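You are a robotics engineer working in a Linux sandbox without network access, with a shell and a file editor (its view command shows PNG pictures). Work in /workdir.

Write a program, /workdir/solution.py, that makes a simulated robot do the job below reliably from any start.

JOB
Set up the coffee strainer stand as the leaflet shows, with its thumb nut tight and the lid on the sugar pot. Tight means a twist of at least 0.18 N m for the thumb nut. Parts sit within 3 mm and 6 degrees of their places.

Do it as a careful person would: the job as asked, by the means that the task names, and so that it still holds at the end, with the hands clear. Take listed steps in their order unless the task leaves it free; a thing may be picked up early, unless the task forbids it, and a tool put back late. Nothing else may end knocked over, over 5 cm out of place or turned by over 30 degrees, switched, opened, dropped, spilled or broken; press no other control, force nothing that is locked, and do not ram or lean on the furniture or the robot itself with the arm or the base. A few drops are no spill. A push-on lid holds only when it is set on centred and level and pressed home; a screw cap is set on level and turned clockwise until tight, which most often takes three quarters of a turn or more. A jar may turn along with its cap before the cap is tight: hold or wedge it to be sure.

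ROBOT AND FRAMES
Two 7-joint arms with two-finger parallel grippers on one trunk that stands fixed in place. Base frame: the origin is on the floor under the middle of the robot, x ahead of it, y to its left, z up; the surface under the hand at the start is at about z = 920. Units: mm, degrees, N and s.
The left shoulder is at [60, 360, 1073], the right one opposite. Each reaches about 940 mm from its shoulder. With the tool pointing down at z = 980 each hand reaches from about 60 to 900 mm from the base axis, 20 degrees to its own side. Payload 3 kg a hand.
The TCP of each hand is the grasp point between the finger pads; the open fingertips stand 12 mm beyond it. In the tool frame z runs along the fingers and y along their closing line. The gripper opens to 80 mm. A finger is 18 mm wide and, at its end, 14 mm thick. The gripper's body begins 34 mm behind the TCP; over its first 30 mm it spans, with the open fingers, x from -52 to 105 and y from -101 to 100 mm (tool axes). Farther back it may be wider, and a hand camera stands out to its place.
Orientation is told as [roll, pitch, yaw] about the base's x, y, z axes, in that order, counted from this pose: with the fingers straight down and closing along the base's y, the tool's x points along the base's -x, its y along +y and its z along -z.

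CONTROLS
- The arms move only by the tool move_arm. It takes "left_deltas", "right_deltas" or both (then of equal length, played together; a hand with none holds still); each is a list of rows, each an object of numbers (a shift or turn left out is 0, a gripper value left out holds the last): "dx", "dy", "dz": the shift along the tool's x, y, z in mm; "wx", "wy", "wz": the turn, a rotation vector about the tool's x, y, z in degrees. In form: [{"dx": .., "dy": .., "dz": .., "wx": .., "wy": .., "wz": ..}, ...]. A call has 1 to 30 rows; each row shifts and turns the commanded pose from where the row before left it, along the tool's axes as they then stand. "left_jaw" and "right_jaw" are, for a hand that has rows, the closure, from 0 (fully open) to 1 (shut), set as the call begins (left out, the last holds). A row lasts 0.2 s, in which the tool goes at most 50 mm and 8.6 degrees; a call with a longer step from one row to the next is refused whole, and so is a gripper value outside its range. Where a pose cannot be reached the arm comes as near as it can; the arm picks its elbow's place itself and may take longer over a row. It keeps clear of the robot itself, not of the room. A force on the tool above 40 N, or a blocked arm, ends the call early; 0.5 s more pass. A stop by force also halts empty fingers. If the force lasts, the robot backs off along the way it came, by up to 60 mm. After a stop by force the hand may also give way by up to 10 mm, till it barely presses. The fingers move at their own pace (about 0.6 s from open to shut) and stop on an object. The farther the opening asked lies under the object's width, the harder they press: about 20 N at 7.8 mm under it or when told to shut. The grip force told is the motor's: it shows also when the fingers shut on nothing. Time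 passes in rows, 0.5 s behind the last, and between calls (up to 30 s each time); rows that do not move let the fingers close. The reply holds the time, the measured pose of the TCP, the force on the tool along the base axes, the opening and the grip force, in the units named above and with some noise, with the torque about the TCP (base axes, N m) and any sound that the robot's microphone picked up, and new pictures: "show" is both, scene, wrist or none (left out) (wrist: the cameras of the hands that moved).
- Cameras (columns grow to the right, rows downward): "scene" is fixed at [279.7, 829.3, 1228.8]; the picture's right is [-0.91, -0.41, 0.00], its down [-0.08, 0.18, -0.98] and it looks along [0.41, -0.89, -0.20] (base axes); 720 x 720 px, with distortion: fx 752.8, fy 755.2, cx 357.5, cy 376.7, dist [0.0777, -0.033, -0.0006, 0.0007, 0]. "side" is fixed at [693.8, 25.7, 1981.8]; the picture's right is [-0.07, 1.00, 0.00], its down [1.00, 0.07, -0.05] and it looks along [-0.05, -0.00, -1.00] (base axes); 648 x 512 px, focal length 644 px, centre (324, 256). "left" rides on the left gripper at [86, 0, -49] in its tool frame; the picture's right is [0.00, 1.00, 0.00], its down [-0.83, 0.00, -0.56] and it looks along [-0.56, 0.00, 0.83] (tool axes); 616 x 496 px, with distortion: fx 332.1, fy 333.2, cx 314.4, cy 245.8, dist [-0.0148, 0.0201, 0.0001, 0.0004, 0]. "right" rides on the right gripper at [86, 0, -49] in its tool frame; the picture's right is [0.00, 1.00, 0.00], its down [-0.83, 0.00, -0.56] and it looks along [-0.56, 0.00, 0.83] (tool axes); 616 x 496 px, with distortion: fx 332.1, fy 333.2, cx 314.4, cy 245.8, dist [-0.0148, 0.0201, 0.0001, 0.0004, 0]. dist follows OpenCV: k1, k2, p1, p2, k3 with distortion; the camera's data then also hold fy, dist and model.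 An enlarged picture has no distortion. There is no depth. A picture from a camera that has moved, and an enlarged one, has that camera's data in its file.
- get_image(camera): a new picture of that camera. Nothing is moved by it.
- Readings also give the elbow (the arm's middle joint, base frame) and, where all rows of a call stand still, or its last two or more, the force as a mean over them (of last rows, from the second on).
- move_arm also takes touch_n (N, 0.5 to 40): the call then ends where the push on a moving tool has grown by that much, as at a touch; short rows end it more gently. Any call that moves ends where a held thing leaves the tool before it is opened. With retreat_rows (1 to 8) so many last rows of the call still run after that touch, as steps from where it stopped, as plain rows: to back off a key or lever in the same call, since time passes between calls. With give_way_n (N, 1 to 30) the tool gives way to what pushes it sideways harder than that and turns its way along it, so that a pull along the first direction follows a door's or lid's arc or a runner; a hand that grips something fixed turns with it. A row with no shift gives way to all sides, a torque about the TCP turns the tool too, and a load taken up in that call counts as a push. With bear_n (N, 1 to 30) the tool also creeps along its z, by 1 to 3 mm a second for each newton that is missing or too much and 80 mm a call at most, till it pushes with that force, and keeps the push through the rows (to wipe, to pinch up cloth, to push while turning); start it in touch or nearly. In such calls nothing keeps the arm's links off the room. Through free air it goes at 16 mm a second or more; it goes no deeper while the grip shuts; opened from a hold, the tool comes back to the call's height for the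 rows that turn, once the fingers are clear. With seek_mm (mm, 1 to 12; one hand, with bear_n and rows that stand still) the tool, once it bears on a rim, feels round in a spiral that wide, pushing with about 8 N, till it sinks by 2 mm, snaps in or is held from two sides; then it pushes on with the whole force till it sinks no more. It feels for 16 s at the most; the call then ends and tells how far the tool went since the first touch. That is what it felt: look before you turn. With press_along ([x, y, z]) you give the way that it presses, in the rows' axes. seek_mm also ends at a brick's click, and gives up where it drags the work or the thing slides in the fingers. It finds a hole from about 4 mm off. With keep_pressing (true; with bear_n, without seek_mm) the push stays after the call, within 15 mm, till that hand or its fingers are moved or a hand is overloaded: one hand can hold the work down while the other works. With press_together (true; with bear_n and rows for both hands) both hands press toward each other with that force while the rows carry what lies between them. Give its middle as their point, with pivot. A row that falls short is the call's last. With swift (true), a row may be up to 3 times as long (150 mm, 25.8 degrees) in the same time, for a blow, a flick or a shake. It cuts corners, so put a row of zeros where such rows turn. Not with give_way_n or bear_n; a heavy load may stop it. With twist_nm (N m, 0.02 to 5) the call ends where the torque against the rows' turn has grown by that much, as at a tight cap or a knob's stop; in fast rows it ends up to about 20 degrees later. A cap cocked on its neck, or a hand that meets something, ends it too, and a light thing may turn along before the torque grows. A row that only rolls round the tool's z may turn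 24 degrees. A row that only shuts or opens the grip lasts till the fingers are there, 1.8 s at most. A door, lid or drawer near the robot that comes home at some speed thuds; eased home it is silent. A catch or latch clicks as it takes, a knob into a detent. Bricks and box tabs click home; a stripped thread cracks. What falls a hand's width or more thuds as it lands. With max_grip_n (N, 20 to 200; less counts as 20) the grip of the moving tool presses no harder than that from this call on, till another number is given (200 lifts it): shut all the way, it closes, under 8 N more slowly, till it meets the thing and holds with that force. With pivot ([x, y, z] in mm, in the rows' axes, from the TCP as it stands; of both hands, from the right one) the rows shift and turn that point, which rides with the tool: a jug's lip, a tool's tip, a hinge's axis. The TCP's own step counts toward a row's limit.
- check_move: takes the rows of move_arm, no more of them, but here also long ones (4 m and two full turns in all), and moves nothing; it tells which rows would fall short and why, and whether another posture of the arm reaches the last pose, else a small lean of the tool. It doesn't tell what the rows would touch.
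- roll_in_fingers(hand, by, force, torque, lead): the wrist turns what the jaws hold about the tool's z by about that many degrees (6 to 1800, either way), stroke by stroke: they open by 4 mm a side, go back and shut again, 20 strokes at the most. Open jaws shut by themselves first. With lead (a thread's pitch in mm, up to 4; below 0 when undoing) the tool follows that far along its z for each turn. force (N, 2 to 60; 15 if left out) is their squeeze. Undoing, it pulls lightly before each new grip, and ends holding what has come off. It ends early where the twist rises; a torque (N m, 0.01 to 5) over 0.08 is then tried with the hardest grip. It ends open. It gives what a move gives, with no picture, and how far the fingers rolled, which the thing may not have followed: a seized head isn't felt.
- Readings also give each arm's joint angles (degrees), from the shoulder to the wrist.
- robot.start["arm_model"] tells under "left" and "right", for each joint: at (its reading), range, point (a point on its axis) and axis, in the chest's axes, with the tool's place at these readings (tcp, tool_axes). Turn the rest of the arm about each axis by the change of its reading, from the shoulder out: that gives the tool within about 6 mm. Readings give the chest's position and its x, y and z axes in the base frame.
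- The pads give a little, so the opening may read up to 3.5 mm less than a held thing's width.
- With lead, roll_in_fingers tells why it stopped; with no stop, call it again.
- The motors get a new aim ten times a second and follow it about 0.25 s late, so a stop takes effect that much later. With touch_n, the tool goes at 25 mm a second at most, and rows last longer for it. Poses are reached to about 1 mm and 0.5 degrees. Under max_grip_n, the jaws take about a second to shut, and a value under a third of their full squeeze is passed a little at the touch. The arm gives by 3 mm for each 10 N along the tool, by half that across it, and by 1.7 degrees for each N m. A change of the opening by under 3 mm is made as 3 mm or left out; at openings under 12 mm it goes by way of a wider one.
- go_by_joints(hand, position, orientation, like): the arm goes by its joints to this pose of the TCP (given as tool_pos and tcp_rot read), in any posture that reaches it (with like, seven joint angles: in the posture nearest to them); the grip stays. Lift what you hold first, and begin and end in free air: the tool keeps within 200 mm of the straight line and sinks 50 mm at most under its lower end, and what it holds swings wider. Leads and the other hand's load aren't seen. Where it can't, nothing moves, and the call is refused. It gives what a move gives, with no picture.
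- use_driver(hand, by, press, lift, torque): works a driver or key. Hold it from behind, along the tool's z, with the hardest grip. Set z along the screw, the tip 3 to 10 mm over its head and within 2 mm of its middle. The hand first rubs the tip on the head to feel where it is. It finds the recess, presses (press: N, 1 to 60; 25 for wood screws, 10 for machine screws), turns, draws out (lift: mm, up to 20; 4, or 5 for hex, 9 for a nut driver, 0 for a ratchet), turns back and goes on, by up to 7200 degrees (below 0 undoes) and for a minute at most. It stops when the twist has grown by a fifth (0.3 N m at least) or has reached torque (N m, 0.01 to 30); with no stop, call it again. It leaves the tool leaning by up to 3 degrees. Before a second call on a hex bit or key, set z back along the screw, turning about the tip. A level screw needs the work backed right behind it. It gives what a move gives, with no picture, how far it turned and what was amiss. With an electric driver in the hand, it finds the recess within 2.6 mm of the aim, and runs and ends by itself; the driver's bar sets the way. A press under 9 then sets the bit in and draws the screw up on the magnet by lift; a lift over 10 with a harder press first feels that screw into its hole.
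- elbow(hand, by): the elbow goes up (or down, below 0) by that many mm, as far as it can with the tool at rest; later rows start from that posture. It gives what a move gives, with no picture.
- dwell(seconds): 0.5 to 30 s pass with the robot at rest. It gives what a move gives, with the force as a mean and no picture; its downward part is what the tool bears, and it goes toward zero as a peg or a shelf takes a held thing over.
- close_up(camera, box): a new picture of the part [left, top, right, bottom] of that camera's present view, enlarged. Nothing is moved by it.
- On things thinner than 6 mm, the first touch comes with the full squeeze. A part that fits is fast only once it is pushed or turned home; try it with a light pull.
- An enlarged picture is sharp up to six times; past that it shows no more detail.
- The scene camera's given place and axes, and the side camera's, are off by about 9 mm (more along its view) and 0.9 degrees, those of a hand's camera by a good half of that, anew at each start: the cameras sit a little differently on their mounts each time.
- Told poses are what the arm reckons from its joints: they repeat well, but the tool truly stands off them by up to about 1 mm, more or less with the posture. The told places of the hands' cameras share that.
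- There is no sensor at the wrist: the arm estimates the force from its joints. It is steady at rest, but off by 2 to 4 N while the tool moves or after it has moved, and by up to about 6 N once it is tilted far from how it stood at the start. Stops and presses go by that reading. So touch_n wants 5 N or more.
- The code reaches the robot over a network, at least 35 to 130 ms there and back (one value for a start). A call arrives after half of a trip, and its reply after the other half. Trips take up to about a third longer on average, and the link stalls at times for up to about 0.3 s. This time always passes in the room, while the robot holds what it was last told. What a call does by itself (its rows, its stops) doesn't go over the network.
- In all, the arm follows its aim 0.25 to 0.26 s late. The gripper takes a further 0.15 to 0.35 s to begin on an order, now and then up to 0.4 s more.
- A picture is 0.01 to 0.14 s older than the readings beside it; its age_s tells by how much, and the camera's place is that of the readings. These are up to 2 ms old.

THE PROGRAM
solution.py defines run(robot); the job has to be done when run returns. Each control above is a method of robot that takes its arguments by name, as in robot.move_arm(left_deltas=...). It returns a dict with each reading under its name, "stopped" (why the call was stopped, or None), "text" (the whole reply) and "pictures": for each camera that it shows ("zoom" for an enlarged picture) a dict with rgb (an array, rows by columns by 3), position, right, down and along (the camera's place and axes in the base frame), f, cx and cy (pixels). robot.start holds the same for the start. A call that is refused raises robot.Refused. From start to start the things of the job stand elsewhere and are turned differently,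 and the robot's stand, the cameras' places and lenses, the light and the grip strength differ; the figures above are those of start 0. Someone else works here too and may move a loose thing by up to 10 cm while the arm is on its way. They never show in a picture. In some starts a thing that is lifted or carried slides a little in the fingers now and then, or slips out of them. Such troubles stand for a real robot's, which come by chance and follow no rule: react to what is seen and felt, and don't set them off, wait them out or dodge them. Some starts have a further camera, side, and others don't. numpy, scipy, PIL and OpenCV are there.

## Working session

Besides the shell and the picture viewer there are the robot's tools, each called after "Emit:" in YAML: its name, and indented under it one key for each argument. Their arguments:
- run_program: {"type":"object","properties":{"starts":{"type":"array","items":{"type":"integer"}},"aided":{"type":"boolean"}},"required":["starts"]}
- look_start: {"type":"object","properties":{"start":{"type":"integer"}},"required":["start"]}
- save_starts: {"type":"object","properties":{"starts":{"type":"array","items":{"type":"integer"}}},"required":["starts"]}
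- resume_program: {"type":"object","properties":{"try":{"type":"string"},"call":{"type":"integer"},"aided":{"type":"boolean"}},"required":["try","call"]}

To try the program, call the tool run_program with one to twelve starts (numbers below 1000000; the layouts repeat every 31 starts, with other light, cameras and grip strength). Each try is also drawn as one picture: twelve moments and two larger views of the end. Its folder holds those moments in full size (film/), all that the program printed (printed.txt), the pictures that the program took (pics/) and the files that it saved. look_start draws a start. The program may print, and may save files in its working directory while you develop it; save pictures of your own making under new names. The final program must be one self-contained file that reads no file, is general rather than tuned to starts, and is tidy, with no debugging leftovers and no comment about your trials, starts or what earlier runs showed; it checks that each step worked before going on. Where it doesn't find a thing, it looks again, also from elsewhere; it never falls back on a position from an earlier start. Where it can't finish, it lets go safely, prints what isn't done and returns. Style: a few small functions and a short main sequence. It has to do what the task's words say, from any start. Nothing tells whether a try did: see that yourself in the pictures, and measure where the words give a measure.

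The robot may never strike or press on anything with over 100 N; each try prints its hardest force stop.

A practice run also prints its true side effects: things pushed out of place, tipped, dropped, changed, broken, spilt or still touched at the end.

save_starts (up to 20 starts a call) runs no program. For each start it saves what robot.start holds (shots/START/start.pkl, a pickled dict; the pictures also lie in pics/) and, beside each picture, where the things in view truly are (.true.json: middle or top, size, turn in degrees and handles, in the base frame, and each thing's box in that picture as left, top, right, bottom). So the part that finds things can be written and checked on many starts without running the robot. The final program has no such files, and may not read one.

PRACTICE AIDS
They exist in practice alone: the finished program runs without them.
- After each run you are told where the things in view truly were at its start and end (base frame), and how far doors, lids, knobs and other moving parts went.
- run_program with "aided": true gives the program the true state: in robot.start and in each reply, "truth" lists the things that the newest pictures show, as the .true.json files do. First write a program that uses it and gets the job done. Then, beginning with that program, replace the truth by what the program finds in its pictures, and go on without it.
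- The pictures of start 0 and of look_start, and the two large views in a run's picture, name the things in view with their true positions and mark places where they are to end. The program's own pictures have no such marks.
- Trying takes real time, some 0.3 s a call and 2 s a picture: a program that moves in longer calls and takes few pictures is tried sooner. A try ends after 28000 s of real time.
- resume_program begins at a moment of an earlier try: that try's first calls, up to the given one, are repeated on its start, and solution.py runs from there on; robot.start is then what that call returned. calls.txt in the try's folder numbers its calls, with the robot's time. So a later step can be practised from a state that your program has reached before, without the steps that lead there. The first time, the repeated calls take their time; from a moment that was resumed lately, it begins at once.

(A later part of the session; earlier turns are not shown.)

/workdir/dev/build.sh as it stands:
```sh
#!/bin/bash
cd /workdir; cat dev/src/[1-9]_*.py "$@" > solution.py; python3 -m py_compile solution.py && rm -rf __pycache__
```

```bash
cd /workdir; cat dev/debug.py; echo ------; cat dev/x_drop.py; echo ------; cat dev/x_cfg.py; echo -----; cat dev/lib.py; echo -----; cat dev/log.sh; echo ----; cat dev/sub.py; echo ----; cat dev/t_plan.py; ls runs | tail -40; ls dev
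```

```text
# ================= practice-only logging
import pickle, traceback, time as _t
np.set_printoptions(suppress=True, linewidth=170, precision=1)
_REC=[]; _STATE={}; _RESUME=None; _NAME={'soapstone base':'base','square post':'post','enamel mug':'mug','sugar pot':'pot','sugar pot lid':'lid','ring arm':'ring arm','coffee strainer':'strainer','thumb nut':'nut','drip beaker':'beaker','coffee stand leaflet':'leaflet'}
_S={'time':0,'truth':{},'n':0,'calls':0}
import builtins as _b
_LOG=[]; _ALL={}
def print(*a): _LOG.append(' '.join(map(str,a)))
def _verdict():
    if 'base' not in _ALL: return ''
    b=_ALL['base']; B=pose((*b['centre'][:2],920),b['yaw']); out=[]
    want={'post':((-40,47,99),None),'mug':((-50.8,-27.9,52),200),'pot':((60,-15,45.8),None),'lid':((60,-15,76.1),None),'ring arm':((-40,0,170),0),'nut':((-40,47,185),None),'strainer':((-5.5,-24,156.5),0)}
    for n,(p,y) in want.items():
        t=_ALL.get(n)
        if t: out.append('%s %s t%d%s'%(n[:4],np.round(apply(inv(B),np.array(t['centre']))-p).astype(int).tolist(),t['tilt'],'' if y is None else ' y%d'%wrap(t['yaw']-b['yaw']-y)))
    return ' | '.join(out).replace(', ',',')
def _call(r,kw):
    try: return r.move_arm(**kw)
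    except r.Refused as e: print('  !! refused',e); raise
class _Robot:
    def __init__(s,r): s.r=r; s.start=r.start
    def __getattr__(s,k): return getattr(s.r,k)
    def move_arm(s,**kw):
        r=_call(s.r,kw); _S['time']=r['time_s']; _S['calls']+=1
        h='left' if 'left_deltas' in kw else 'right'
        if r['stopped'] or 'reach' in r['text'] or 'sound' in r['text'].lower() or 'heard' in r['text']:
            keys=('time_s','tool_pos','tcp_rot','wrist_','finger_','joint','elbow','chest','mean force')
            print('    call',_S['calls'],'STOP',[l.split('; the commanded')[0].replace('the force on the tool changed by as much as was asked','touch')[:200] for l in r['text'].split('\n') if not any(k in l.split(':')[0] for k in keys)],r[h+'_tool_pos'],r[h+'_wrist_force'],r[h+'_finger_gap'])
        _S['last']=r
        return r
    def go_by_joints(s,**kw):
        print('  !! unwind'); r=s.r.go_by_joints(**kw); _S['calls']+=1; return r
    def get_image(s,camera):
        r=s.r.get_image(camera=camera); _S['pic']=r['pictures'][camera]; _S['calls']+=1
        _S['truth']={_NAME.get(t['name'],t['name']):t for t in r.get('truth',[])}; _ALL.update(_S['truth'])
        return r
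_look=Arm.look
def _l(s):
    v=_look(s); v.n=len(_REC); _REC.append(dict(hand=s.hand,pic=_S['pic'],tool=s.tool,gap=s.gap,at=dict(s.scene.at),load=s.load,truth=_S['truth'],cam=s.camera,fits=[])); return v
Arm.look=_l
_measure=Eyes.measure
_MID={'base':(0,0,14),'post':(0,0,92),'mug':(11,0,29),'pot':(0,0,22.8),'lid':(0,0,14.5),'ring arm':(0,-47,7),'nut':(0,0,8),'strainer':(34.5,0,-20.5)}
def _err(name,N):
    t=_S['truth'].get(name)
    return ('err',apply(N,np.array(_MID[name],float))-t['centre'],'tilt',round(float(np.degrees(np.arccos(np.clip(N[2,2],-1,1))))),t['tilt']) if t else ()
def _m(s,name,views,slack,axes=None):
    T=s.scene.at[name]; shares=[]; fit=s.scene.fit
    def f(*a): r=fit(*a); shares.append(round(r.share,2)); return r
    s.scene.fit=f
    try: _measure(s,name,views,slack,axes)
    finally:
        del s.scene.fit
        N=s.scene.at[name]
        if views:
            _REC[views[-1].n]['fits'].append((name,T,N,slack,axes))
            print('    v%d%s %-8s'%(views[-1].n,'*'*(len(views)>1),name),np.array(shares).tolist(),'at',N[:3,3],'moved',np.r_[N[:3,3]-T[:3,3],Rotation.from_matrix(N[:3,:3]@T[:3,:3].T).as_rotvec(degrees=True)],*_err(name,N))
Eyes.measure=_m
_settle=Scene.settle
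def _st(s,name,guesses,views):
    r=_settle(s,name,guesses,views); print('  settle',name,[v.n for v in views],r,*((s.at[name][:3,3],*_err(name,s.at[name])) if r else (_ALL.get(name,{}).get('centre'),))); return r
Scene.settle=_st
_insp=Eyes.inspect
def _in(s):
    _insp(s); print('  inspect',{n:np.round(s.miss(n),1).tolist() for n in PARTS if n in s.scene.at and PARTS[n].support in s.scene.at and s.miss(n)[0]<20},len(s.seated))
Eyes.inspect=_in
def _trace(cls,name,show=lambda *a:''):
    f=getattr(cls,name)
    def g(s,*a,**k):
        print('[%d s, call %d]'%(_S['time'],_S['calls']),name,show(s,*a))
        _STATE[_S['calls']]=_STATE.get(_S['calls']) or dict(at=dict(s.scene.at),done=set(s.done),seated=list(s.eyes.seated),arms={h:(a.camera.mount,a.camera.tint,a.load,a.hold,a.origin,a.easy_joints) for h,a in s.eyes.arms.items()})
        return f(s,*a,**k)
    setattr(cls,name,g)
_trace(Job,'carry',lambda s,n,p,sup:(n,p.hand,sup,round(float(p.cost),2),angles(p.hand,s.scene.at[n]@p.grip.tool).round().tolist(),angles(p.hand,p.goal@p.grip.tool).round().tolist(),p.goal[:3,3].round().tolist()) if p else n)
_trace(Job,'do',lambda s,n:n); _trace(Job,'put')
_do=Job.do
def _d(s,step):
    try: _do(s,step)
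    except Trouble: raise
    except Exception: print('  !! Error',' / '.join(traceback.format_exc().split('\n')[-6:])); print(traceback.format_exc()); raise
Job.do=_d
_sp=stroke_plan
def stroke_plan(*a): r=_sp(*a); print('    strokes',r[0],angles(r[0],r[1].tool).round(),r[2:]); return r
_tw=Strokes.twist
def _t2(s):
    r=_tw(s); t={_NAME.get(x['name']):x for x in _S['last'].get('truth',[])}; print('    twist %.3f'%r,t.get('nut',{}).get('yaw')); return r
Strokes.twist=_t2
_aim=Arm.aim
def _a(s,goal,held=EYE):
    c=_S['calls']; _aim(s,goal,held); print('    aim',_S['calls']-c,(s.tool@held)[:3,3]-(goal@held)[:3,3],'q',_S['last'][s.hand+'_joint angles'])
Arm.aim=_a
_ti=Trouble.__init__
def _tr(s,*a): print('  !! [%d s, call %d]'%(_S['time'],_S['calls']),*a); _ti(s,*a)
Trouble.__init__=_tr
_run=run
def run(robot):
    t=_t.process_time()
    if _RESUME:
        import glob
        init=Job.__init__
        def _init(job,robot):
            init(job,robot)
            st=pickle.load(open(glob.glob('/workdir/runs/%s*/state.pkl'%_RESUME[0])[0],'rb'))[_RESUME[1]]; _S['calls']=_RESUME[1]
            job.scene.at.update(st['at']); job.done=st['done']; job.eyes.seated=st['seated']
            for h,a in job.eyes.arms.items(): a.camera.mount,a.camera.tint,a.load,a.hold,a.origin,a.easy_joints=st['arms'][h]
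            _RESUME[2](job)
        Job.__init__=_init
    try: _run(_Robot(robot))
    except Exception: _b.print(traceback.format_exc()[-900:])
    finally:
        for r in _REC: r['cam']=(r['cam'].mount,r['cam'].tint)
        pickle.dump(_STATE,open('state.pkl','wb')); pickle.dump(_REC,open('rec.pkl','wb')); open('log.txt','w').write('\n'.join(_LOG)+'\n')
        _b.print('\n'.join(l.strip()[:150] for l in _LOG if '!!' in l or 'Error' in l or l.startswith(('Not','The nut','Trouble: ref','  settle')))[-1200:]); _b.print(_verdict(),'cpu %.0f s, %d pictures'%(_t.process_time()-t,len(_REC)))
------

_travel=Arm.travel; _rng=None
def _tv(s,goal):
    global _rng
    import sys
    if _rng is None: _rng=np.random.default_rng(int(abs(s.scene.at['base'][0,3]*1000))+_SEED if 'base' in s.scene.at else 0) if s.load else None
    if s.load in _DROP and sys._getframe(1).f_code.co_name=='put':
        p=_DROP.pop(s.load)
        if _rng.random()<abs(p) or p<0:
            P=s.route(goal); f=-p if p<0 else _rng.uniform(.05,1); s.send(P[:max(1,int(f*len(P)))]); n=s.load
            s.load=None; s.open_to(s.gap+10); s.send([s.tool]*3); s.open_to(0); at=s.scene.at.pop(n)
            raise Trouble(f'DROPPED {n} at {f:.2f} {at[:3,3].round()}')
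    _travel(s,goal)
Arm.travel=_tv
------
_DROP={'strainer':1}; _SEED=0
-----
import sys,time,pickle,glob,json,os
exec(''.join(open(f).read() for f in sorted(glob.glob('/workdir/dev/src/[1-9]_*.py'))))
sys.path.insert(0,'/workdir/dev')
from mont import mont
np.set_printoptions(suppress=True,linewidth=170,precision=2)
NAME={'soapstone base':'base','square post':'post','enamel mug':'mug','sugar pot':'pot','sugar pot lid':'lid','ring arm':'ring arm','coffee strainer':'strainer','thumb nut':'nut','drip beaker':'beaker','coffee stand leaflet':'leaflet'}
def truth_pose(t):
    n=NAME[t['name']]; c=np.array(t['centre'],float); y=t['yaw']; c[2]=920.
    T=pose(c,y)
    if n=='post': T=pose(c,y+180)@THINGS[n].rest
    if n=='mug': T=T@pose((-11,0,0))
    if n=='ring arm': T=T@pose((0,47,0))
    if n=='strainer': T=T@pose((-34.5,0,70))
    if n=='leaflet': T=T@pose((0,-96,0))
    return n,T
def yaw_of(T): return np.degrees(np.arctan2(T[1,0],T[0,0]))
def draw(scene,view,names=None,poses=None):
    im=cv2.cvtColor(cv2.cvtColor(view.lab/np.float32([1,1.5,1.5]),cv2.COLOR_Lab2RGB),cv2.COLOR_RGB2BGR); im=np.uint8(im.clip(0,1)*255)
    im[~view.open]//=2
    im=cv2.resize(im,None,fx=2,fy=2,interpolation=cv2.INTER_CUBIC)
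    for n in names or scene.at:
        T=(poses or scene.at)[n]
        for v,p,t in scene.marks(n,T,[view]):
            for u in view.pixels(apply(T,p)): cv2.circle(im,(int((u[0]*2+.5)*16),int((u[1]*2+.5)*16)),20,(0,255,0),-1,cv2.LINE_AA,4)
    return im
def load_survey(f):
    recs,truth=pickle.load(open(f,'rb')); cams={h:Camera() for h in SIDE}
    V={h:[View(p,cams[h],tool,gap,920) for hh,p,tool,gap in recs if hh==h] for h in SIDE}
    return V,cams,dict(truth_pose(t) for t in truth.values())
def load_rec(run):
    R=pickle.load(open(glob.glob('/workdir/runs/%s*/rec.pkl'%run)[0],'rb'))
    return R
def rview(r):
    c=Camera(); c.mount,c.tint=r['cam']; v=View(r['pic'],c,r['tool'],r['gap'],920); s=Scene(); s.at=dict(r['at']); return v,s
def load_state(run,call=None):
    S=pickle.load(open(glob.glob('/workdir/runs/%s*/state.pkl'%run)[0],'rb'))
    if call is None: return S
    s=Scene(); s.at=dict(S[call]['at']); return s,S[call]
-----
#!/bin/bash
f=$(ls -d /workdir/runs/$1*|head -1)/log.txt
if [ -n "$3" ]; then sed -n "/$2/,/$3/p" $f; else sed -n "/${2:-.}/,\$p" $f; fi | sed 's/  */ /g; s/\[ /[/g; s/ \]/]/g; s/-0\. /0 /g; s/\. / /g' | cut -c1-220
----
import glob
def sub(a,b):
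    hits=[f for f in sorted(glob.glob('/workdir/dev/src/[1-9]_*.py')) if a in open(f).read()]
    assert len(hits)==1 and open(hits[0]).read().count(a)==1,(a,hits)
    s=open(hits[0]).read(); open(hits[0],'w').write(s.replace(a,b))
def between(a,z,b):
    hits=[f for f in sorted(glob.glob('/workdir/dev/src/[1-9]_*.py')) if a in open(f).read()]
    assert len(hits)==1 and open(hits[0]).read().count(a)==1,(a,hits)
    s=open(hits[0]).read(); i=s.index(a); j=s.index(z,i+len(a)) if z else len(s); open(hits[0],'w').write(s[:i]+b+s[j:])
----
exec(open('/workdir/dev/lib.py').read())
def layout(i):
    T={}
    for f in glob.glob(f'/workdir/shots/{i}/pics/*.true.json'):
        for t in json.load(open(f))['things']: n,P=truth_pose(t); T[n]=P
    for f in glob.glob(f'/workdir/runs/016_start{i+31}/survey.pkl'):
        for t in pickle.load(open(f,'rb'))[1].values(): n,P=truth_pose(t); T[n]=P
    if 'leaflet' not in T: T['leaflet']=T['base']@pose((0,135,0))
    if 'beaker' not in T: T['beaker']=T['strainer']@lift(-70)
    return T
def chain(sc,n,goal):
    out=''
    for k in range(5):
        m=plan(sc,n)
        if not m: return out+' NONE'
        a=angles(m.hand,m.goal@m.grip.tool); out+=' %s%s%d/%d'%('' if m.final else 'STAGE ',m.hand[0],round(a[0]),round(a[1]))+('/%d'%round(a[2]) if abs(a[2])>1 else '')
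        sc.at[n]=m.goal
        if m.final: return out
    return out+' LOOP'
if __name__=='__main__':
  for i in (map(int,sys.argv[1].split(',')) if len(sys.argv)>1 else range(31)):
    sc=Scene(); sc.at.update(layout(i)); out='%2d'%i; t=time.time()
    for n in PARTS:
        g=sc.at[PARTS[n].support]@PARTS[n].seat
        out+=' |'+n[:2]+chain(sc,n,g); sc.at[n]=g
    print(out,'%.0fs'%(time.time()-t),flush=True)
020_start33
021_start33
022_start33
023_start34
023_start35
024_start36
024_start37
024_start38
024_start39
024_start40
024_start41
024_start42
024_start43
025_start37
025_start39
025_start40
025_start41
025_start47
025_start59
026_start47
027_start47
028_start47
029_start47
030_start44
030_start45
030_start46
030_start48
030_start49
030_start50
030_start51
030_start59
031_start52
031_start53
031_start54
031_start55
032_start52
033_start52
034_start52
035_start52
036_start54
base.py
build.sh
cal0.pkl
cal1.pkl
cal16.pkl
col.py
debug.py
e1.py
e2.py
e3.py
e4.py
e5.py
lib.py
log.sh
m.png
meas1.py
meas2.py
meas3.py
mont.py
show.py
show_ev.py
src
src_v1
sub.py
summ.py
t1.py
t_cal.py
t_cal2.py
t_chain.py
t_eval.py
t_find.py
t_plan.py
t_refit.py
t_settle.py
t_spots.py
vis0.py
x_cfg.py
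x_drop.py
x_ins.py
x_servo.py
x_survey.py
x_tw.py
```

```bash
cd /workdir; dev/build.sh dev/debug.py
```

```text
(no output)
```

Emit:
run_program:
  starts: [54,56,57,58,60,61,62,63]
  aided: true

```text
start 54: the program ran to its end; ended at 1097 s after 555 calls; force stops 0; side effects: none; picture: runs/037_start54/film.png
truly, at the start (base frame, mm): soapstone base middle [720.0, 17.0, 934.0], turned -83.0 degrees; square post middle [587.0, -23.0, 931.0], turned 89.0 degrees; enamel mug middle [618.0, 262.0, 949.0], turned -66.0 degrees; sugar pot middle [588.0, -322.0, 943.0], turned -97.0 degrees; sugar pot lid middle [451.0, -139.0, 934.0], turned -142.0 degrees; ring arm middle [741.0, 249.0, 927.0], turned -8.0 degrees; coffee strainer middle [722.0, -216.0, 970.0], turned -54.0 degrees; thumb nut middle [506.0, -72.0, 928.0], turned -176.0 degrees; drip beaker middle [702.0, -188.0, 955.0], turned -94.0 degrees
truly, at the end (base frame, mm): soapstone base middle [721.0, 17.0, 934.0], turned -84.0 degrees; square post middle [763.0, 61.0, 1019.0], turned -83.0 degrees; enamel mug middle [689.0, 64.0, 972.0], turned 115.0 degrees; sugar pot middle [712.0, -44.0, 966.0], turned -166.0 degrees; sugar pot lid middle [712.0, -44.0, 996.0], turned -17.0 degrees; ring arm middle [716.0, 56.0, 1090.0], turned -84.0 degrees; coffee strainer middle [696.0, 20.0, 1076.0], turned -83.0 degrees; thumb nut middle [762.0, 61.0, 1105.0], turned 118.0 degrees
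!! [149 s, call 73] the mug is not where it should be
settle mug [30, 31, 32, 33] True [687.4 314.1 920.4] err [-0.1  0.   0.4] tilt 0 0
!! unwind
The nut withstands a twist of 0.39 N m.
!! [944 s, call 494] the ring arm is not where it should be
settle ring arm [107, 108, 109, 110] True [ 759.1   59.9 1083.2] err [-0.9 -1.   0.1] tilt 1 2
settle strainer [111, 112, 113, 114] True [ 687.9   54.5 1095. ] err [-0.8 -0.8 -0.6] tilt 0 2
post [1,-1,0] t0 | mug [1,1,0] t0 y-1 | pot [0,0,0] t0 | lid [0,0,0] t0 | ring [1,-1,0] t0 y0 | nut [1,-2,0] t0 | stra [0,-1,0] t0 y1 cpu 172 s, 125 pictures

start 56: the program ran to its end; ended at 1990 s after 996 calls; force stops 0; side effects: none; picture: runs/037_start56/film.png
truly, at the start (base frame, mm): soapstone base middle [747.0, 16.0, 934.0], turned -77.0 degrees; square post middle [611.0, 20.0, 931.0], turned 94.0 degrees; enamel mug middle [658.0, 293.0, 949.0], turned 11.0 degrees; sugar pot middle [535.0, -96.0, 943.0], turned 65.0 degrees; sugar pot lid middle [503.0, -186.0, 934.0], turned -155.0 degrees; ring arm middle [773.0, 242.0, 927.0], turned -179.0 degrees; coffee strainer middle [781.0, -197.0, 970.0], turned -28.0 degrees; thumb nut middle [630.0, 180.0, 928.0], turned -70.0 degrees; drip beaker middle [750.0, -181.0, 955.0], turned -68.0 degrees
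truly, at the end (base frame, mm): soapstone base middle [747.0, 16.0, 934.0], turned -77.0 degrees; square post middle [783.0, 65.0, 1019.0], turned -78.0 degrees; enamel mug middle [707.0, 60.0, 972.0], turned 124.0 degrees; sugar pot middle [746.0, -45.0, 966.0], turned -88.0 degrees; sugar pot lid middle [746.0, -45.0, 996.0], turned -73.0 degrees; ring arm middle [737.0, 55.0, 1090.0], turned -78.0 degrees; coffee strainer middle [722.0, 17.0, 1076.0], turned -78.0 degrees; thumb nut middle [782.0, 65.0, 1105.0], turned 49.0 degrees
!! [181 s, call 93] the mug has slipped out of the fingers
settle mug [34, 35, 36, 37] True [511.5 211.8 947.2] err [-1.  -1.2 -0.9] tilt 90 90
!! [363 s, call 173] the mug is not where it should be
!! [364 s, call 174] the mug has slipped out of the fingers
!! unwind
settle mug [58, 59, 60, 61] True [512.5 184.  920.1] err [ 1.7 -1.1  0.1] tilt 0 0
!! unwind
!! [499 s, call 224] the mug has slipped out of the fingers
settle mug [74, 75, 76, 77] True [536.5  76.2 948.4] err [ 1.6 -0.7 -0. ] tilt 90 90
!! unwind
!! unwind
!! [1026 s, call 503] the pot does not go in
!! [1113 s, call 545] the pot has slipped out of the fingers
!! unwind
settle pot [164, 165, 166, 167] True [745.6 -47.  945.4] err [-0.4 -3.3  2.2] tilt 1 0
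!! [1285 s, call 634] the nut has slipped out of the fingers
!! unwind
settle nut [191, 192, 193, 194] True [630.4 179.8 920.9] err [ 0.4 -1.3  0.9] tilt 1 0
The nut withstands a twist of 0.26 N m.
post [0,-1,0] t1 | mug [-1,-1,0] t0 y1 | pot [-1,0,0] t0 | lid [-1,0,0] t0 | ring [0,-1,0] t1 y-1 | nut [0,-2,0] t1 | stra [-1,0,0] t1 y-1 cpu 266 s, 220 pictures

start 57: the program ran to its end; ended at 1961 s after 945 calls; force stops 0; side effects: none; picture: runs/037_start57/film.png
truly, at the start (base frame, mm): soapstone base middle [718.0, 13.0, 934.0], turned -89.0 degrees; square post middle [582.0, 31.0, 931.0], turned 88.0 degrees; enamel mug middle [673.0, 376.0, 949.0], turned -51.0 degrees; sugar pot middle [558.0, -279.0, 943.0], turned 41.0 degrees; sugar pot lid middle [441.0, -65.0, 934.0], turned 64.0 degrees; ring arm middle [751.0, 238.0, 927.0], turned -163.0 degrees; coffee strainer middle [717.0, -224.0, 970.0], turned -63.0 degrees; thumb nut middle [438.0, 27.0, 928.0], turned -116.0 degrees; drip beaker middle [702.0, -194.0, 955.0], turned -103.0 degrees
truly, at the end (base frame, mm): soapstone base middle [718.0, 13.0, 934.0], turned -89.0 degrees; square post middle [763.0, 54.0, 1019.0], turned -88.0 degrees; enamel mug middle [688.0, 63.0, 972.0], turned 112.0 degrees; sugar pot middle [704.0, -47.0, 966.0], turned -32.0 degrees; sugar pot lid middle [704.0, -47.0, 996.0], turned 171.0 degrees; ring arm middle [716.0, 52.0, 1090.0], turned -88.0 degrees; coffee strainer middle [694.0, 17.0, 1076.0], turned -87.0 degrees; thumb nut middle [763.0, 54.0, 1105.0], turned 160.0 degrees
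!! [160 s, call 81] the mug has slipped out of the fingers
settle mug [32, 33, 34, 35] True [597.1 271.  948.9] err [ 0.4 -0.1  2.4] tilt 91 90
!! [327 s, call 172] the mug does not go in
settle mug [59, 60, 61, 62] True [597.9 272.3 948.5] err [11.2  6.7 16.8] tilt 91 90
!! [454 s, call 215] the mug has shifted
!! [538 s, call 248] the mug has shifted
!! [629 s, call 287] the mug is not where it should be
!! [722 s, call 323] the mug has shifted
!! unwind
!! [813 s, call 356] the mug has shifted
!! [888 s, call 388] the mug has shifted
!! [968 s, call 420] the mug has shifted
!! [1054 s, call 453] the mug is not where it should be
settle mug [152, 153, 154, 155] True [591.1 288.1 948.3] err [0.8 0.7 0. ] tilt 91 90
!! unwind
!! unwind
The nut withstands a twist of 0.33 N m.
post [0,-1,0] t0 | mug [0,-1,0] t0 y1 | pot [0,0,0] t0 | lid [0,0,0] t0 | ring [1,-1,0] t0 y1 | nut [0,-1,0] t0 | stra [1,0,0] t0 y2 cpu 390 s, 240 pictures

start 58: the program ran to its end; ended at 1115 s after 491 calls; force stops 0; side effects: none; picture: runs/037_start58/film.png
truly, at the start (base frame, mm): soapstone base middle [700.0, 21.0, 934.0], turned -87.0 degrees; square post middle [554.0, 70.0, 931.0], turned 88.0 degrees; enamel mug middle [526.0, 341.0, 949.0], turned 170.0 degrees; sugar pot middle [573.0, -293.0, 943.0], turned 71.0 degrees; sugar pot lid middle [492.0, -78.0, 934.0], turned -108.0 degrees; ring arm middle [727.0, 233.0, 927.0], turned 162.0 degrees; coffee strainer middle [718.0, -228.0, 970.0], turned -81.0 degrees; thumb nut middle [721.0, 355.0, 928.0], turned 61.0 degrees; drip beaker middle [713.0, -194.0, 955.0], turned -121.0 degrees
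truly, at the end (base frame, mm): soapstone base middle [700.0, 21.0, 934.0], turned -87.0 degrees; square post middle [743.0, 62.0, 1019.0], turned -87.0 degrees; enamel mug middle [670.0, 71.0, 973.0], turned 112.0 degrees; sugar pot middle [688.0, -40.0, 966.0], turned -2.0 degrees; sugar pot lid middle [687.0, -40.0, 996.0], turned -61.0 degrees; ring arm middle [694.0, 60.0, 1086.0], turned -87.0 degrees; coffee strainer middle [718.0, -228.0, 970.0], turned -81.0 degrees; thumb nut middle [741.0, 62.0, 1111.0], turned -41.0 degrees
!! [449 s, call 246] the left arm was stopped on its way
!! [502 s, call 266] the left arm was stopped on its way
!! unwind
!! [560 s, call 287] the left arm was stopped on its way
!! [612 s, call 307] the left arm was stopped on its way
!! [667 s, call 327] the left arm was stopped on its way
!! [721 s, call 347] the left arm was stopped on its way
!! unwind
!! [780 s, call 368] the left arm was stopped on its way
!! unwind
!! [839 s, call 389] the left arm was stopped on its way
!! [892 s, call 409] the left arm was stopped on its way
!! [947 s, call 429] the left arm was stopped on its way
!! unwind
!! [1006 s, call 450] the left arm was stopped on its way
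!! [1057 s, call 470] the left arm was stopped on its way
!! unwind
Not done: tighten, strainer, straighten
post [1,-2,0] t2 | mug [-1,1,1] t2 y-1 | pot [0,0,0] t0 | lid [0,-1,0] t0 | ring [1,-4,-4] t6 y0 | nut [1,-4,6] t2 | stra [255,29,-106] t0 y6 cpu 160 s, 162 pictures

start 60: the program ran to its end; ended at 2751 s after 1352 calls; force stops 0; side effects: none; picture: runs/037_start60/film.png
truly, at the start (base frame, mm): soapstone base middle [687.0, 19.0, 934.0], turned -89.0 degrees; square post middle [570.0, -34.0, 931.0], turned 80.0 degrees; enamel mug middle [500.0, 259.0, 949.0], turned 173.0 degrees; sugar pot middle [562.0, -186.0, 943.0], turned 64.0 degrees; sugar pot lid middle [704.0, -298.0, 934.0], turned 0.0 degrees; ring arm middle [713.0, 314.0, 927.0], turned -66.0 degrees; coffee strainer middle [720.0, -181.0, 970.0], turned -48.0 degrees; thumb nut middle [427.0, 14.0, 928.0], turned 144.0 degrees; drip beaker middle [697.0, -155.0, 955.0], turned -88.0 degrees; coffee stand leaflet middle [939.0, 57.0, 1053.0], turned -87.0 degrees
truly, at the end (base frame, mm): soapstone base middle [688.0, 17.0, 934.0], turned -91.0 degrees; square post middle [735.0, 56.0, 1019.0], turned -93.0 degrees; enamel mug middle [661.0, 69.0, 972.0], turned 107.0 degrees; sugar pot middle [671.0, -42.0, 966.0], turned 141.0 degrees; sugar pot lid middle [671.0, -42.0, 996.0], turned 162.0 degrees; ring arm middle [688.0, 56.0, 1090.0], turned -90.0 degrees; coffee strainer middle [665.0, 21.0, 1076.0], turned -88.0 degrees; thumb nut middle [735.0, 56.0, 1105.0], turned 18.0 degrees
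!! [438 s, call 241] the pot does not go in
!! unwind
!! unwind
!! [525 s, call 275] the pot is not where it should be
!! unwind
!! unwind
!! [692 s, call 353] the pot is not where it should be
!! unwind
!! unwind
!! [806 s, call 401] the pot is not where it should be
!! unwind
!! [987 s, call 493] the pot does not go in
!! unwind
!! [1074 s, call 526] the pot is not where it should be
!! unwind
!! [1161 s, call 565] the pot is not where it should be
!! unwind
!! [1368 s, call 660] the pot does not go in
!! unwind
settle lid [188, 189, 190, 191] True [671.2 -39.1 982.2] err [-1.3  1.4 -2.4] tilt 6 7
!! unwind
!! unwind
!! [1787 s, call 889] the pot does not go in
!! unwind
!! [1975 s, call 981] the pot does not go in
!! unwind
!! [2176 s, call 1077] the pot does not go in
!! unwind
The nut withstands a twist of 0.42 N m.
post [0,-1,0] t0 | mug [-1,0,0] t0 y-2 | pot [-1,-1,0] t0 | lid [-1,-1,0] t0 | ring [1,-1,0] t0 y1 | nut [0,-1,0] t0 | stra [2,1,0] t0 y3 cpu 215 s, 328 pictures

start 61: the program ran to its end; ended at 1264 s after 680 calls; force stops 0; side effects: none; picture: runs/037_start61/film.png
truly, at the start (base frame, mm): soapstone base middle [771.0, 28.0, 934.0], turned -84.0 degrees; square post middle [636.0, 50.0, 931.0], turned 78.0 degrees; enamel mug middle [626.0, 262.0, 949.0], turned -88.0 degrees; sugar pot middle [562.0, -126.0, 943.0], turned -87.0 degrees; sugar pot lid middle [459.0, -133.0, 934.0], turned 154.0 degrees; ring arm middle [738.0, 262.0, 927.0], turned -150.0 degrees; coffee strainer middle [757.0, -210.0, 970.0], turned -50.0 degrees; thumb nut middle [530.0, 136.0, 928.0], turned -71.0 degrees; drip beaker middle [735.0, -183.0, 955.0], turned -90.0 degrees; coffee stand leaflet middle [991.0, 41.0, 1053.0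], turned -93.0 degrees
truly, at the end (base frame, mm): soapstone base middle [771.0, 28.0, 934.0], turned -84.0 degrees; square post middle [813.0, 73.0, 1019.0], turned -83.0 degrees; enamel mug middle [738.0, 75.0, 972.0], turned 115.0 degrees; sugar pot middle [763.0, -33.0, 966.0], turned -21.0 degrees; sugar pot lid middle [763.0, -32.0, 996.0], turned -4.0 degrees; ring arm middle [766.0, 67.0, 1090.0], turned -84.0 degrees; coffee strainer middle [747.0, 30.0, 1076.0], turned -84.0 degrees; thumb nut middle [813.0, 73.0, 1105.0], turned 174.0 degrees
!! unwind
!! [476 s, call 255] the ring arm does not go in
The nut withstands a twist of 0.38 N m.
!! unwind
post [0,-1,0] t0 | mug [1,0,0] t0 y-1 | pot [0,1,0] t0 | lid [-1,1,0] t0 | ring [1,-1,0] t0 y0 | nut [0,-1,0] t0 | stra [1,0,0] t0 y0 cpu 92 s, 121 pictures

start 62: the program ran to its end; ended at 1253 s after 628 calls; force stops 0; side effects: none; picture: runs/037_start62/film.png
truly, at the start (base frame, mm): soapstone base middle [678.0, 56.0, 934.0], turned -97.0 degrees; square post middle [568.0, 24.0, 931.0], turned 90.0 degrees; enamel mug middle [595.0, 323.0, 949.0], turned -33.0 degrees; sugar pot middle [536.0, -123.0, 943.0], turned -123.0 degrees; sugar pot lid middle [594.0, -292.0, 934.0], turned -23.0 degrees; ring arm middle [464.0, 3.0, 927.0], turned -136.0 degrees; coffee strainer middle [750.0, -218.0, 970.0], turned -81.0 degrees; thumb nut middle [517.0, 157.0, 928.0], turned -8.0 degrees; drip beaker middle [745.0, -184.0, 955.0], turned -121.0 degrees; coffee stand leaflet middle [953.0, 82.0, 1053.0], turned -99.0 degrees
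truly, at the end (base frame, mm): soapstone base middle [678.0, 56.0, 934.0], turned -97.0 degrees; square post middle [729.0, 90.0, 1019.0], turned -96.0 degrees; enamel mug middle [657.0, 109.0, 972.0], turned 103.0 degrees; sugar pot middle [656.0, -2.0, 966.0], turned 152.0 degrees; sugar pot lid middle [656.0, -2.0, 996.0], turned -42.0 degrees; ring arm middle [682.0, 96.0, 1090.0], turned -97.0 degrees; coffee strainer middle [656.0, 65.0, 1076.0], turned -96.0 degrees; thumb nut middle [728.0, 90.0, 1105.0], turned 162.0 degrees
!! [314 s, call 182] the lid is not where it should be
settle lid [61, 62, 63, 64] True [ 669.1 -234.9  921.1] err [-1.9  0.1  1.6] tilt 0 0
!! unwind
!! [586 s, call 313] the pot does not go in
!! unwind
The nut withstands a twist of 0.31 N m.
!! unwind
post [0,-1,0] t1 | mug [1,1,0] t0 y0 | pot [0,0,0] t0 | lid [0,0,0] t0 | ring [0,-1,0] t1 y0 | nut [0,-2,0] t1 | stra [-1,1,0] t1 y1 cpu 132 s, 142 pictures

start 63: the program ran to its end; ended at 1007 s after 582 calls; force stops 0; side effects: none; picture: runs/037_start63/film.png
truly, at the start (base frame, mm): soapstone base middle [724.0, 19.0, 934.0], turned -90.0 degrees; square post middle [544.0, -2.0, 931.0], turned 74.0 degrees; enamel mug middle [501.0, 375.0, 949.0], turned 102.0 degrees; sugar pot middle [592.0, 178.0, 943.0], turned 160.0 degrees; sugar pot lid middle [424.0, -119.0, 934.0], turned 123.0 degrees; ring arm middle [752.0, 260.0, 927.0], turned 174.0 degrees; coffee strainer middle [687.0, -208.0, 970.0], turned -35.0 degrees; thumb nut middle [403.0, 206.0, 928.0], turned -97.0 degrees; drip beaker middle [659.0, -188.0, 955.0], turned -75.0 degrees
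truly, at the end (base frame, mm): soapstone base middle [724.0, 19.0, 934.0], turned -90.0 degrees; square post middle [770.0, 59.0, 1019.0], turned -89.0 degrees; enamel mug middle [696.0, 70.0, 972.0], turned 110.0 degrees; sugar pot middle [710.0, -41.0, 966.0], turned 100.0 degrees; sugar pot lid middle [710.0, -40.0, 996.0], turned -102.0 degrees; ring arm middle [723.0, 59.0, 1090.0], turned -91.0 degrees; coffee strainer middle [700.0, 26.0, 1076.0], turned -90.0 degrees; thumb nut middle [769.0, 58.0, 1105.0], turned 71.0 degrees
The nut withstands a twist of 0.34 N m.
post [0,-1,0] t1 | mug [0,0,0] t0 y0 | pot [0,1,0] t0 | lid [-1,1,0] t0 | ring [0,-1,0] t1 y-1 | nut [1,-2,0] t1 | stra [-2,0,0] t1 y0 cpu 89 s, 98 pictures
```

```bash
cd /workdir; dev/log.sh 037_start58 'do tighten' 'call 266' | cut -c1-330 | head -30; echo; dev/log.sh 037_start62 'do lid' 'call 313' | tail -60
```

```text
[437 s, call 244] do tighten
 strokes left [0 0 0.] (150, 180)
 call 246 STOP ['left hand out of reach, approached as far as the arm can: row 13 (row 13: the arm is stretched; short by 20.0 mm and 1.0 degrees)'] [731.8, 78.8, 1191.6] [1.0, 0.1, 0.7] 79.6
 !! [449 s, call 246] the left arm was stopped on its way
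Trouble: the left arm was stopped on its way.
[449 s, call 246] do recover
 v84* base [0.91] at [701 19.9 919.4] moved [-0.1 -0.3 0.1 0 0 -0.] err [1 -1.1 -0.6] tilt 0 0
 v84* post [0.84] at [747 61.5 926.5] moved [0.6 -0.2 0 -0.1 -1.6 1.7] err [1.4 -0.4 -0.6] tilt 2 2
 v84* mug [0.68, 0.59, 0.58] at [676.3 60.7 943.2] moved [0.4 0.6 0.9 0.3 -0.3 -0.1] err [1.9 -0.9 -0.5] tilt 2 2
 v84* lid [0.79] at [687.7 -40.8 981.4] moved [0.3 0 0.4 0.2 -0.3 0.] err [0.6 -0.8 -0.1] tilt 0 0
 v84* ring arm [0.26, 0.31, 0.89] at [742.7 61.1 1083.7] moved [-3.6 -0.6 1.3 0.5 -6.3 0.1] err [1.2 -0.9 -0.6] tilt 6 6
 v84* nut [0.69, 0.69, 0.69] at [741.6 61.3 1103.1] moved [0.2 0.6 0.2 0.1 -0.1 0.] err [0.3 -0.7 0.] tilt 2 2
 inspect {'post': [0.6, 2.4], 'mug': [2.0, 2.2], 'pot': [2.3, 0.2], 'lid': [1.5, 0.3], 'ring arm': [0.6, 5.0], 'nut': [0.9, 0.6]} 6
[494 s, call 265] do tighten
 strokes left [0 0 0.] (150, 180)
 call 266 STOP ['left hand out of reach, approached as far as the arm can: row 10 (row 10: the arm is stretched; short by 7.0 mm and 3.0 degrees)'] [725.0, 46.7, 1195.2] [0.1, 0.3, 1.0] 79.6
[553 s, call 286] do tighten
 strokes left [0 0 0.] (150, 180)
 call 287 STOP ['left hand out of reach, approached as far as the arm can: row 10 (row 10: the arm is stretched; short by 5.0 mm and 2.0 degrees)'] [728.0, 50.0, 1193.3] [0.2, -0.7, 1.6] 79.6
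 !! [560 s, call 287] the left arm was stopped on its way
Trouble: the left arm was stopped on its way.
[560 s, call 287] do recover
 v98* base [0.92] at [701.3 20.3 919.2] moved [0 0 0.2 0 0 0.1] err [1.3 -0.7 -0.8] tilt 0 0
 v98* post [0.87] at [747 61.7 926.3] moved [0.4 -0.4 0 -0.1 -1.6 1.2] err [1.3 -0.1 -0.7] tilt 2 2
 v98* mug [0.66, 0.59, 0.59] at [676.3 60.7 943.2] moved [0.2 0 1 -0.1 -0.2 0.] err [1.9 -0.8 -0.6] tilt 2 2
 v98* lid [0.83] at [688 -40.5 981.4] moved [0.4 0.1 0.5 0.2 0 0.] err [1 -0.5 -0.1] tilt 0 0
 v98* ring arm [0.27, 0.29, 0.87] at [742.9 61.5 1083.5] moved [-3.5 -0.6 1.2 0.4 -6.2 0.2] err [1.5 -0.6 -0.7] tilt 6 6
 v98* nut [0.67, 0.67, 0.68] at [741.8 61.6 1102.9] moved [-0.1 0.1 0.1 -0.1 0 -0.] err [0.5 -0.3 -0.1] tilt 3 2
 inspect {'post': [0.6, 2.0], 'mug': [1.6, 1.8], 'pot': [2.3, 0.2], 'lid': [1.5, 0.2], 'ring arm': [0.7, 4.8], 'nut': [0.8, 0.9]} 6
[605 s, call 306] do tighten

 v67* pot [0.95] at [656 -2.5 942.8] moved [0.2 0.1 0 0 -0.4 -0.] err [-0.1 -0.5 -0.4] tilt 0 0
 inspect {'post': [0.3, 0.2], 'mug': [0.5, 0.8], 'pot': [0.5, 0.3]} 3
[388 s, call 209] do lid
[388 s, call 209] carry ('lid', 'right', 'pot', 0.55, [175.0, 15.0, 0.0], [158.0, 15.0, -0.0], [656.0, -2.0, 981.0])
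 !! unwind
 v68 lid [0.93] at [669.1 -235.3 921.1] moved [0 -0.4 0 0 0 0.] err [-1.9 -0.3 1.6] tilt 0 0
 v69 lid [0.97] at [669.2 -235.6 921.1] moved [0.1 -0.3 0 0 0 0.] err [-1.8 -0.6 1.6] tilt 0 0
 v70 lid [0.92] at [669.2 -235.5 921.1] moved [0.1 0.1 0 0 0 -0.] err [-1.7 -0.4 1.6] tilt 0 0
 v71 lid [0.91] at [669.4 -235.7 920.9] moved [0.2 -0.2 -0.2 0 0 -0.] err [-1.5 -0.7 1.4] tilt 0 0
 aim 4 [-0.6 0.8 -0.8] q [41.0, 17.8, -29.1, 121.9, 8.2, 28.4, -167.4]
 v72 lid [0.78] at [668.8 -237 949.6] moved [-0.1 -1.7 0.3 -0.1 0.4 -0.] err [-1.1 -1 0.1] tilt 0 1
[424 s, call 229] put 
 v73 lid [0.82] at [656.6 -3.1 1011.2] moved [0 -0.3 -0.2 0 0 -0.] err [-2.4 -1.1 0.7] tilt 0 0
 v73 pot [0.88] at [653.7 -2.8 943.] moved [-2.4 -0.3 0.2 0 0 -0.] err [-2.5 -0.8 -0.2] tilt 0 0
 v74 lid [0.86] at [654.1 -2.6 994.1] moved [0.3 0 0 0 -0.1 -0.] err [-2 -0.6 0.6] tilt 0 0
 v74 pot [0.86] at [653.9 -3 943.] moved [0.2 -0.2 0 0 0 0.] err [-2.2 -1 -0.2] tilt 0 0
 aim 4 [-0.3 0.1 0.6] q [58.0, 25.7, -28.1, 97.4, -0.9, 50.2, -124.7]
 call 238 STOP ['stopped in row 12 (right hand): touch'] [652.7, -0.7, 1010.8] [0.2, 0.1, 1.3] 12.9
 v75 lid [0.86] at [653.3 -2.5 982.6] moved [-0.4 0.4 0.3 0.1 0.3 0.] err [-2.7 -0.5 0.1] tilt 0 0
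 v78* base [0.88] at [678.4 55.3 919.5] moved [-0.1 -0.1 -0.2 0 0 0.] err [0.4 -0.7 -0.5] tilt 0 0
 v78* post [0.85] at [729.9 89.4 926.1] moved [0 -0.3 -0.5 -0.1 0 0.] err [0 -0.6 -0.9] tilt 0 0
 v78* mug [0.7, 0.69, 0.7] at [659.3 97.2 942.7] moved [0 -0.1 0.2 0 0.1 0.1] err [-0.1 -0.9 -0.3] tilt 0 0
 inspect {'post': [0.3, 0.2], 'mug': [0.6, 0.7], 'pot': [2.7, 0.3], 'lid': [0.2, 0.0]} 2
[459 s, call 249] do pot
[459 s, call 249] carry ('pot', 'left', 'base', 1.95, [-142.0, 25.0, 0.0], [-172.0, 25.0, -0.0], [656.0, -3.0, 943.0])
 v79 pot [nan] at [653.8 -3.1 942.8] moved [0 0 0 0 0 0.] err [-2.3 -1.1 -0.4] tilt 0 0
 v80 pot [nan] at [653.8 -3.1 942.8] moved [0 0 0 0 0 0.] err [-2.3 -1.1 -0.4] tilt 0 0
 v81 pot [1.0] at [655.7 -2.2 942.8] moved [1.9 0.8 0 0 0 0.] err [-0.4 -0.3 -0.4] tilt 0 0
 v82 pot [0.81] at [655.9 -2.6 942.8] moved [0.2 -0.4 0.1 0 0 0.] err [-0.2 -0.6 -0.4] tilt 0 0
 aim 4 [0.5 -0.4 0.4] q [-0.9, 38.0, 47.7, 92.8, -58.5, 67.3, -74.8]
 v83 pot [0.48, 0.56, 0.55] at [657 -3.1 972.6] moved [0.7 -0.2 2.8 -0.3 0.4 0.] err [0 -0.1 2.4] tilt 0 0
[482 s, call 266] put 
 v84 pot [0.59, 0.59, 0.45] at [656.4 -2.2 969.7] moved [0.2 0.3 0.1 0 0.1 -0.] err [0.4 -0.1 2.5] tilt 0 0
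 v84 base [1.0] at [678.3 55.4 919.7] moved [-0.1 0.1 0.1 0 0 -0.] err [0.3 -0.6 -0.3] tilt 0 0
 v85 pot [0.58, 0.59, 0.49] at [656.4 -2.5 952.4] moved [0.3 0.4 -0.1 0 0 0.] err [0.4 -0.4 3.2] tilt 0 0
 v85 base [1.0] at [678.3 55.6 919.6] moved [0 0.2 0 0 0 0.] err [0.3 -0.4 -0.4] tilt 0 0
 aim 3 [-0.2 -0.2 -0.1] q [-11.9, 35.3, 53.8, 102.8, -62.6, 50.7, -99.8]
 call 274 STOP ['stopped in row 9 (left hand): touch'] [653.2, -2.8, 980.7] [0.6, -0.2, 1.5] 49.5
 v86 pot [0.69, 0.69, 0.5] at [656.4 -2.6 946.] moved [0.1 -0.4 -0.1 0 -0.2 -0.] err [0.4 -0.7 2.8] tilt 0 0
 v87 pot [0.57, 0.51, 0.48] at [656.1 -2.6 952.9] moved [-0.4 -0.2 0.4 0 0 0.] err [0.2 -0.5 2.7] tilt 0 1
 v87 base [1.0] at [678.1 55.4 919.7] moved [-0.2 -0.2 0.1 0 0 0.] err [0.1 -0.6 -0.3] tilt 0 0
 aim 4 [-0.2 -0.4 0.2] q [-11.8, 35.2, 53.6, 102.8, -62.2, 50.5, -99.7]
 call 284 STOP ['stopped in row 5 (left hand): touch'] [653.3, -1.6, 980.6] [-0.7, 0.4, 0.8] 49.5
 v88 pot [0.64, 0.64, 0.5] at [656.2 -0.9 946.2] moved [0 0.5 0 0 0.1 0.] err [0.2 0 3.] tilt 0 0
 v89 pot [0.62, 0.62, 0.46] at [656.1 -2.7 952.9] moved [0.1 0 -0.3 0 0 -0.] err [0.1 0.3 2.7] tilt 0 0
 v89 base [1.0] at [678.2 55.5 919.3] moved [0.1 0.1 -0.4 0 0 -0.] err [0.2 -0.5 -0.7] tilt 0 0
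 aim 2 [0.2 -0.2 0.2] q [-10.5, 34.2, 51.9, 102.9, -61.1, 49.8, -100.4]
 call 292 STOP ['stopped in row 5 (left hand): touch'] [654.8, -2.8, 980.3] [-0.4, 0.4, 0.5] 49.5
 v90 pot [0.78] at [657.5 -1.7 946.1] moved [0.4 0.1 0.6 0.1 -0.6 -0.] err [-0.3 0 2.9] tilt 1 1
 v91 pot [0.6, 0.6, 0.45] at [656.6 -2.9 952.3] moved [0.2 0.1 0 0 0.1 -0.] err [-0.4 0.1 3.1] tilt 0 0
 v91 base [1.0] at [678.3 55.7 919.6] moved [0.1 0.2 0.2 0 0 0.] err [0.3 -0.3 -0.4] tilt 0 0
 aim 3 [0.1 0.3 -0.1] q [-9.3, 33.4, 50.1, 102.9, -59.4, 49.0, -101.0]
 call 301 STOP ['stopped in row 6 (left hand): touch'] [651.9, -3.0, 980.0] [-0.9, 0.3, 0.4] 49.5
 v92 pot [0.88] at [655.2 -2.5 945.9] moved [0 -0.3 0 0.1 -0.1 -0.] err [0.1 -0.6 2.7] tilt 0 0
 v93 pot [0.6, 0.6, 0.48] at [657 -1.5 953.] moved [0 0.4 0 0 0.2 0.] err [0.1 0.4 2.8] tilt 0 0
 v93 base [1.0] at [678.4 55.8 919.5] moved [0.2 0.1 0 0 0 -0.] err [0.4 -0.2 -0.5] tilt 0 0
 aim 4 [0.2 0.3 -0.] q [-8.2, 32.6, 48.5, 103.1, -58.2, 48.1, -101.5]
 call 311 STOP ['stopped in row 6 (left hand): touch'] [653.2, -1.7, 979.7] [-0.3, 0.9, -1.0] 49.5
 v94 pot [0.9] at [656.3 -1 945.7] moved [-0.3 -0.2 0 0 0.1 0.] err [0.3 -0.1 2.5] tilt 0 0
 !! [586 s, call 313] the pot does not go in
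```

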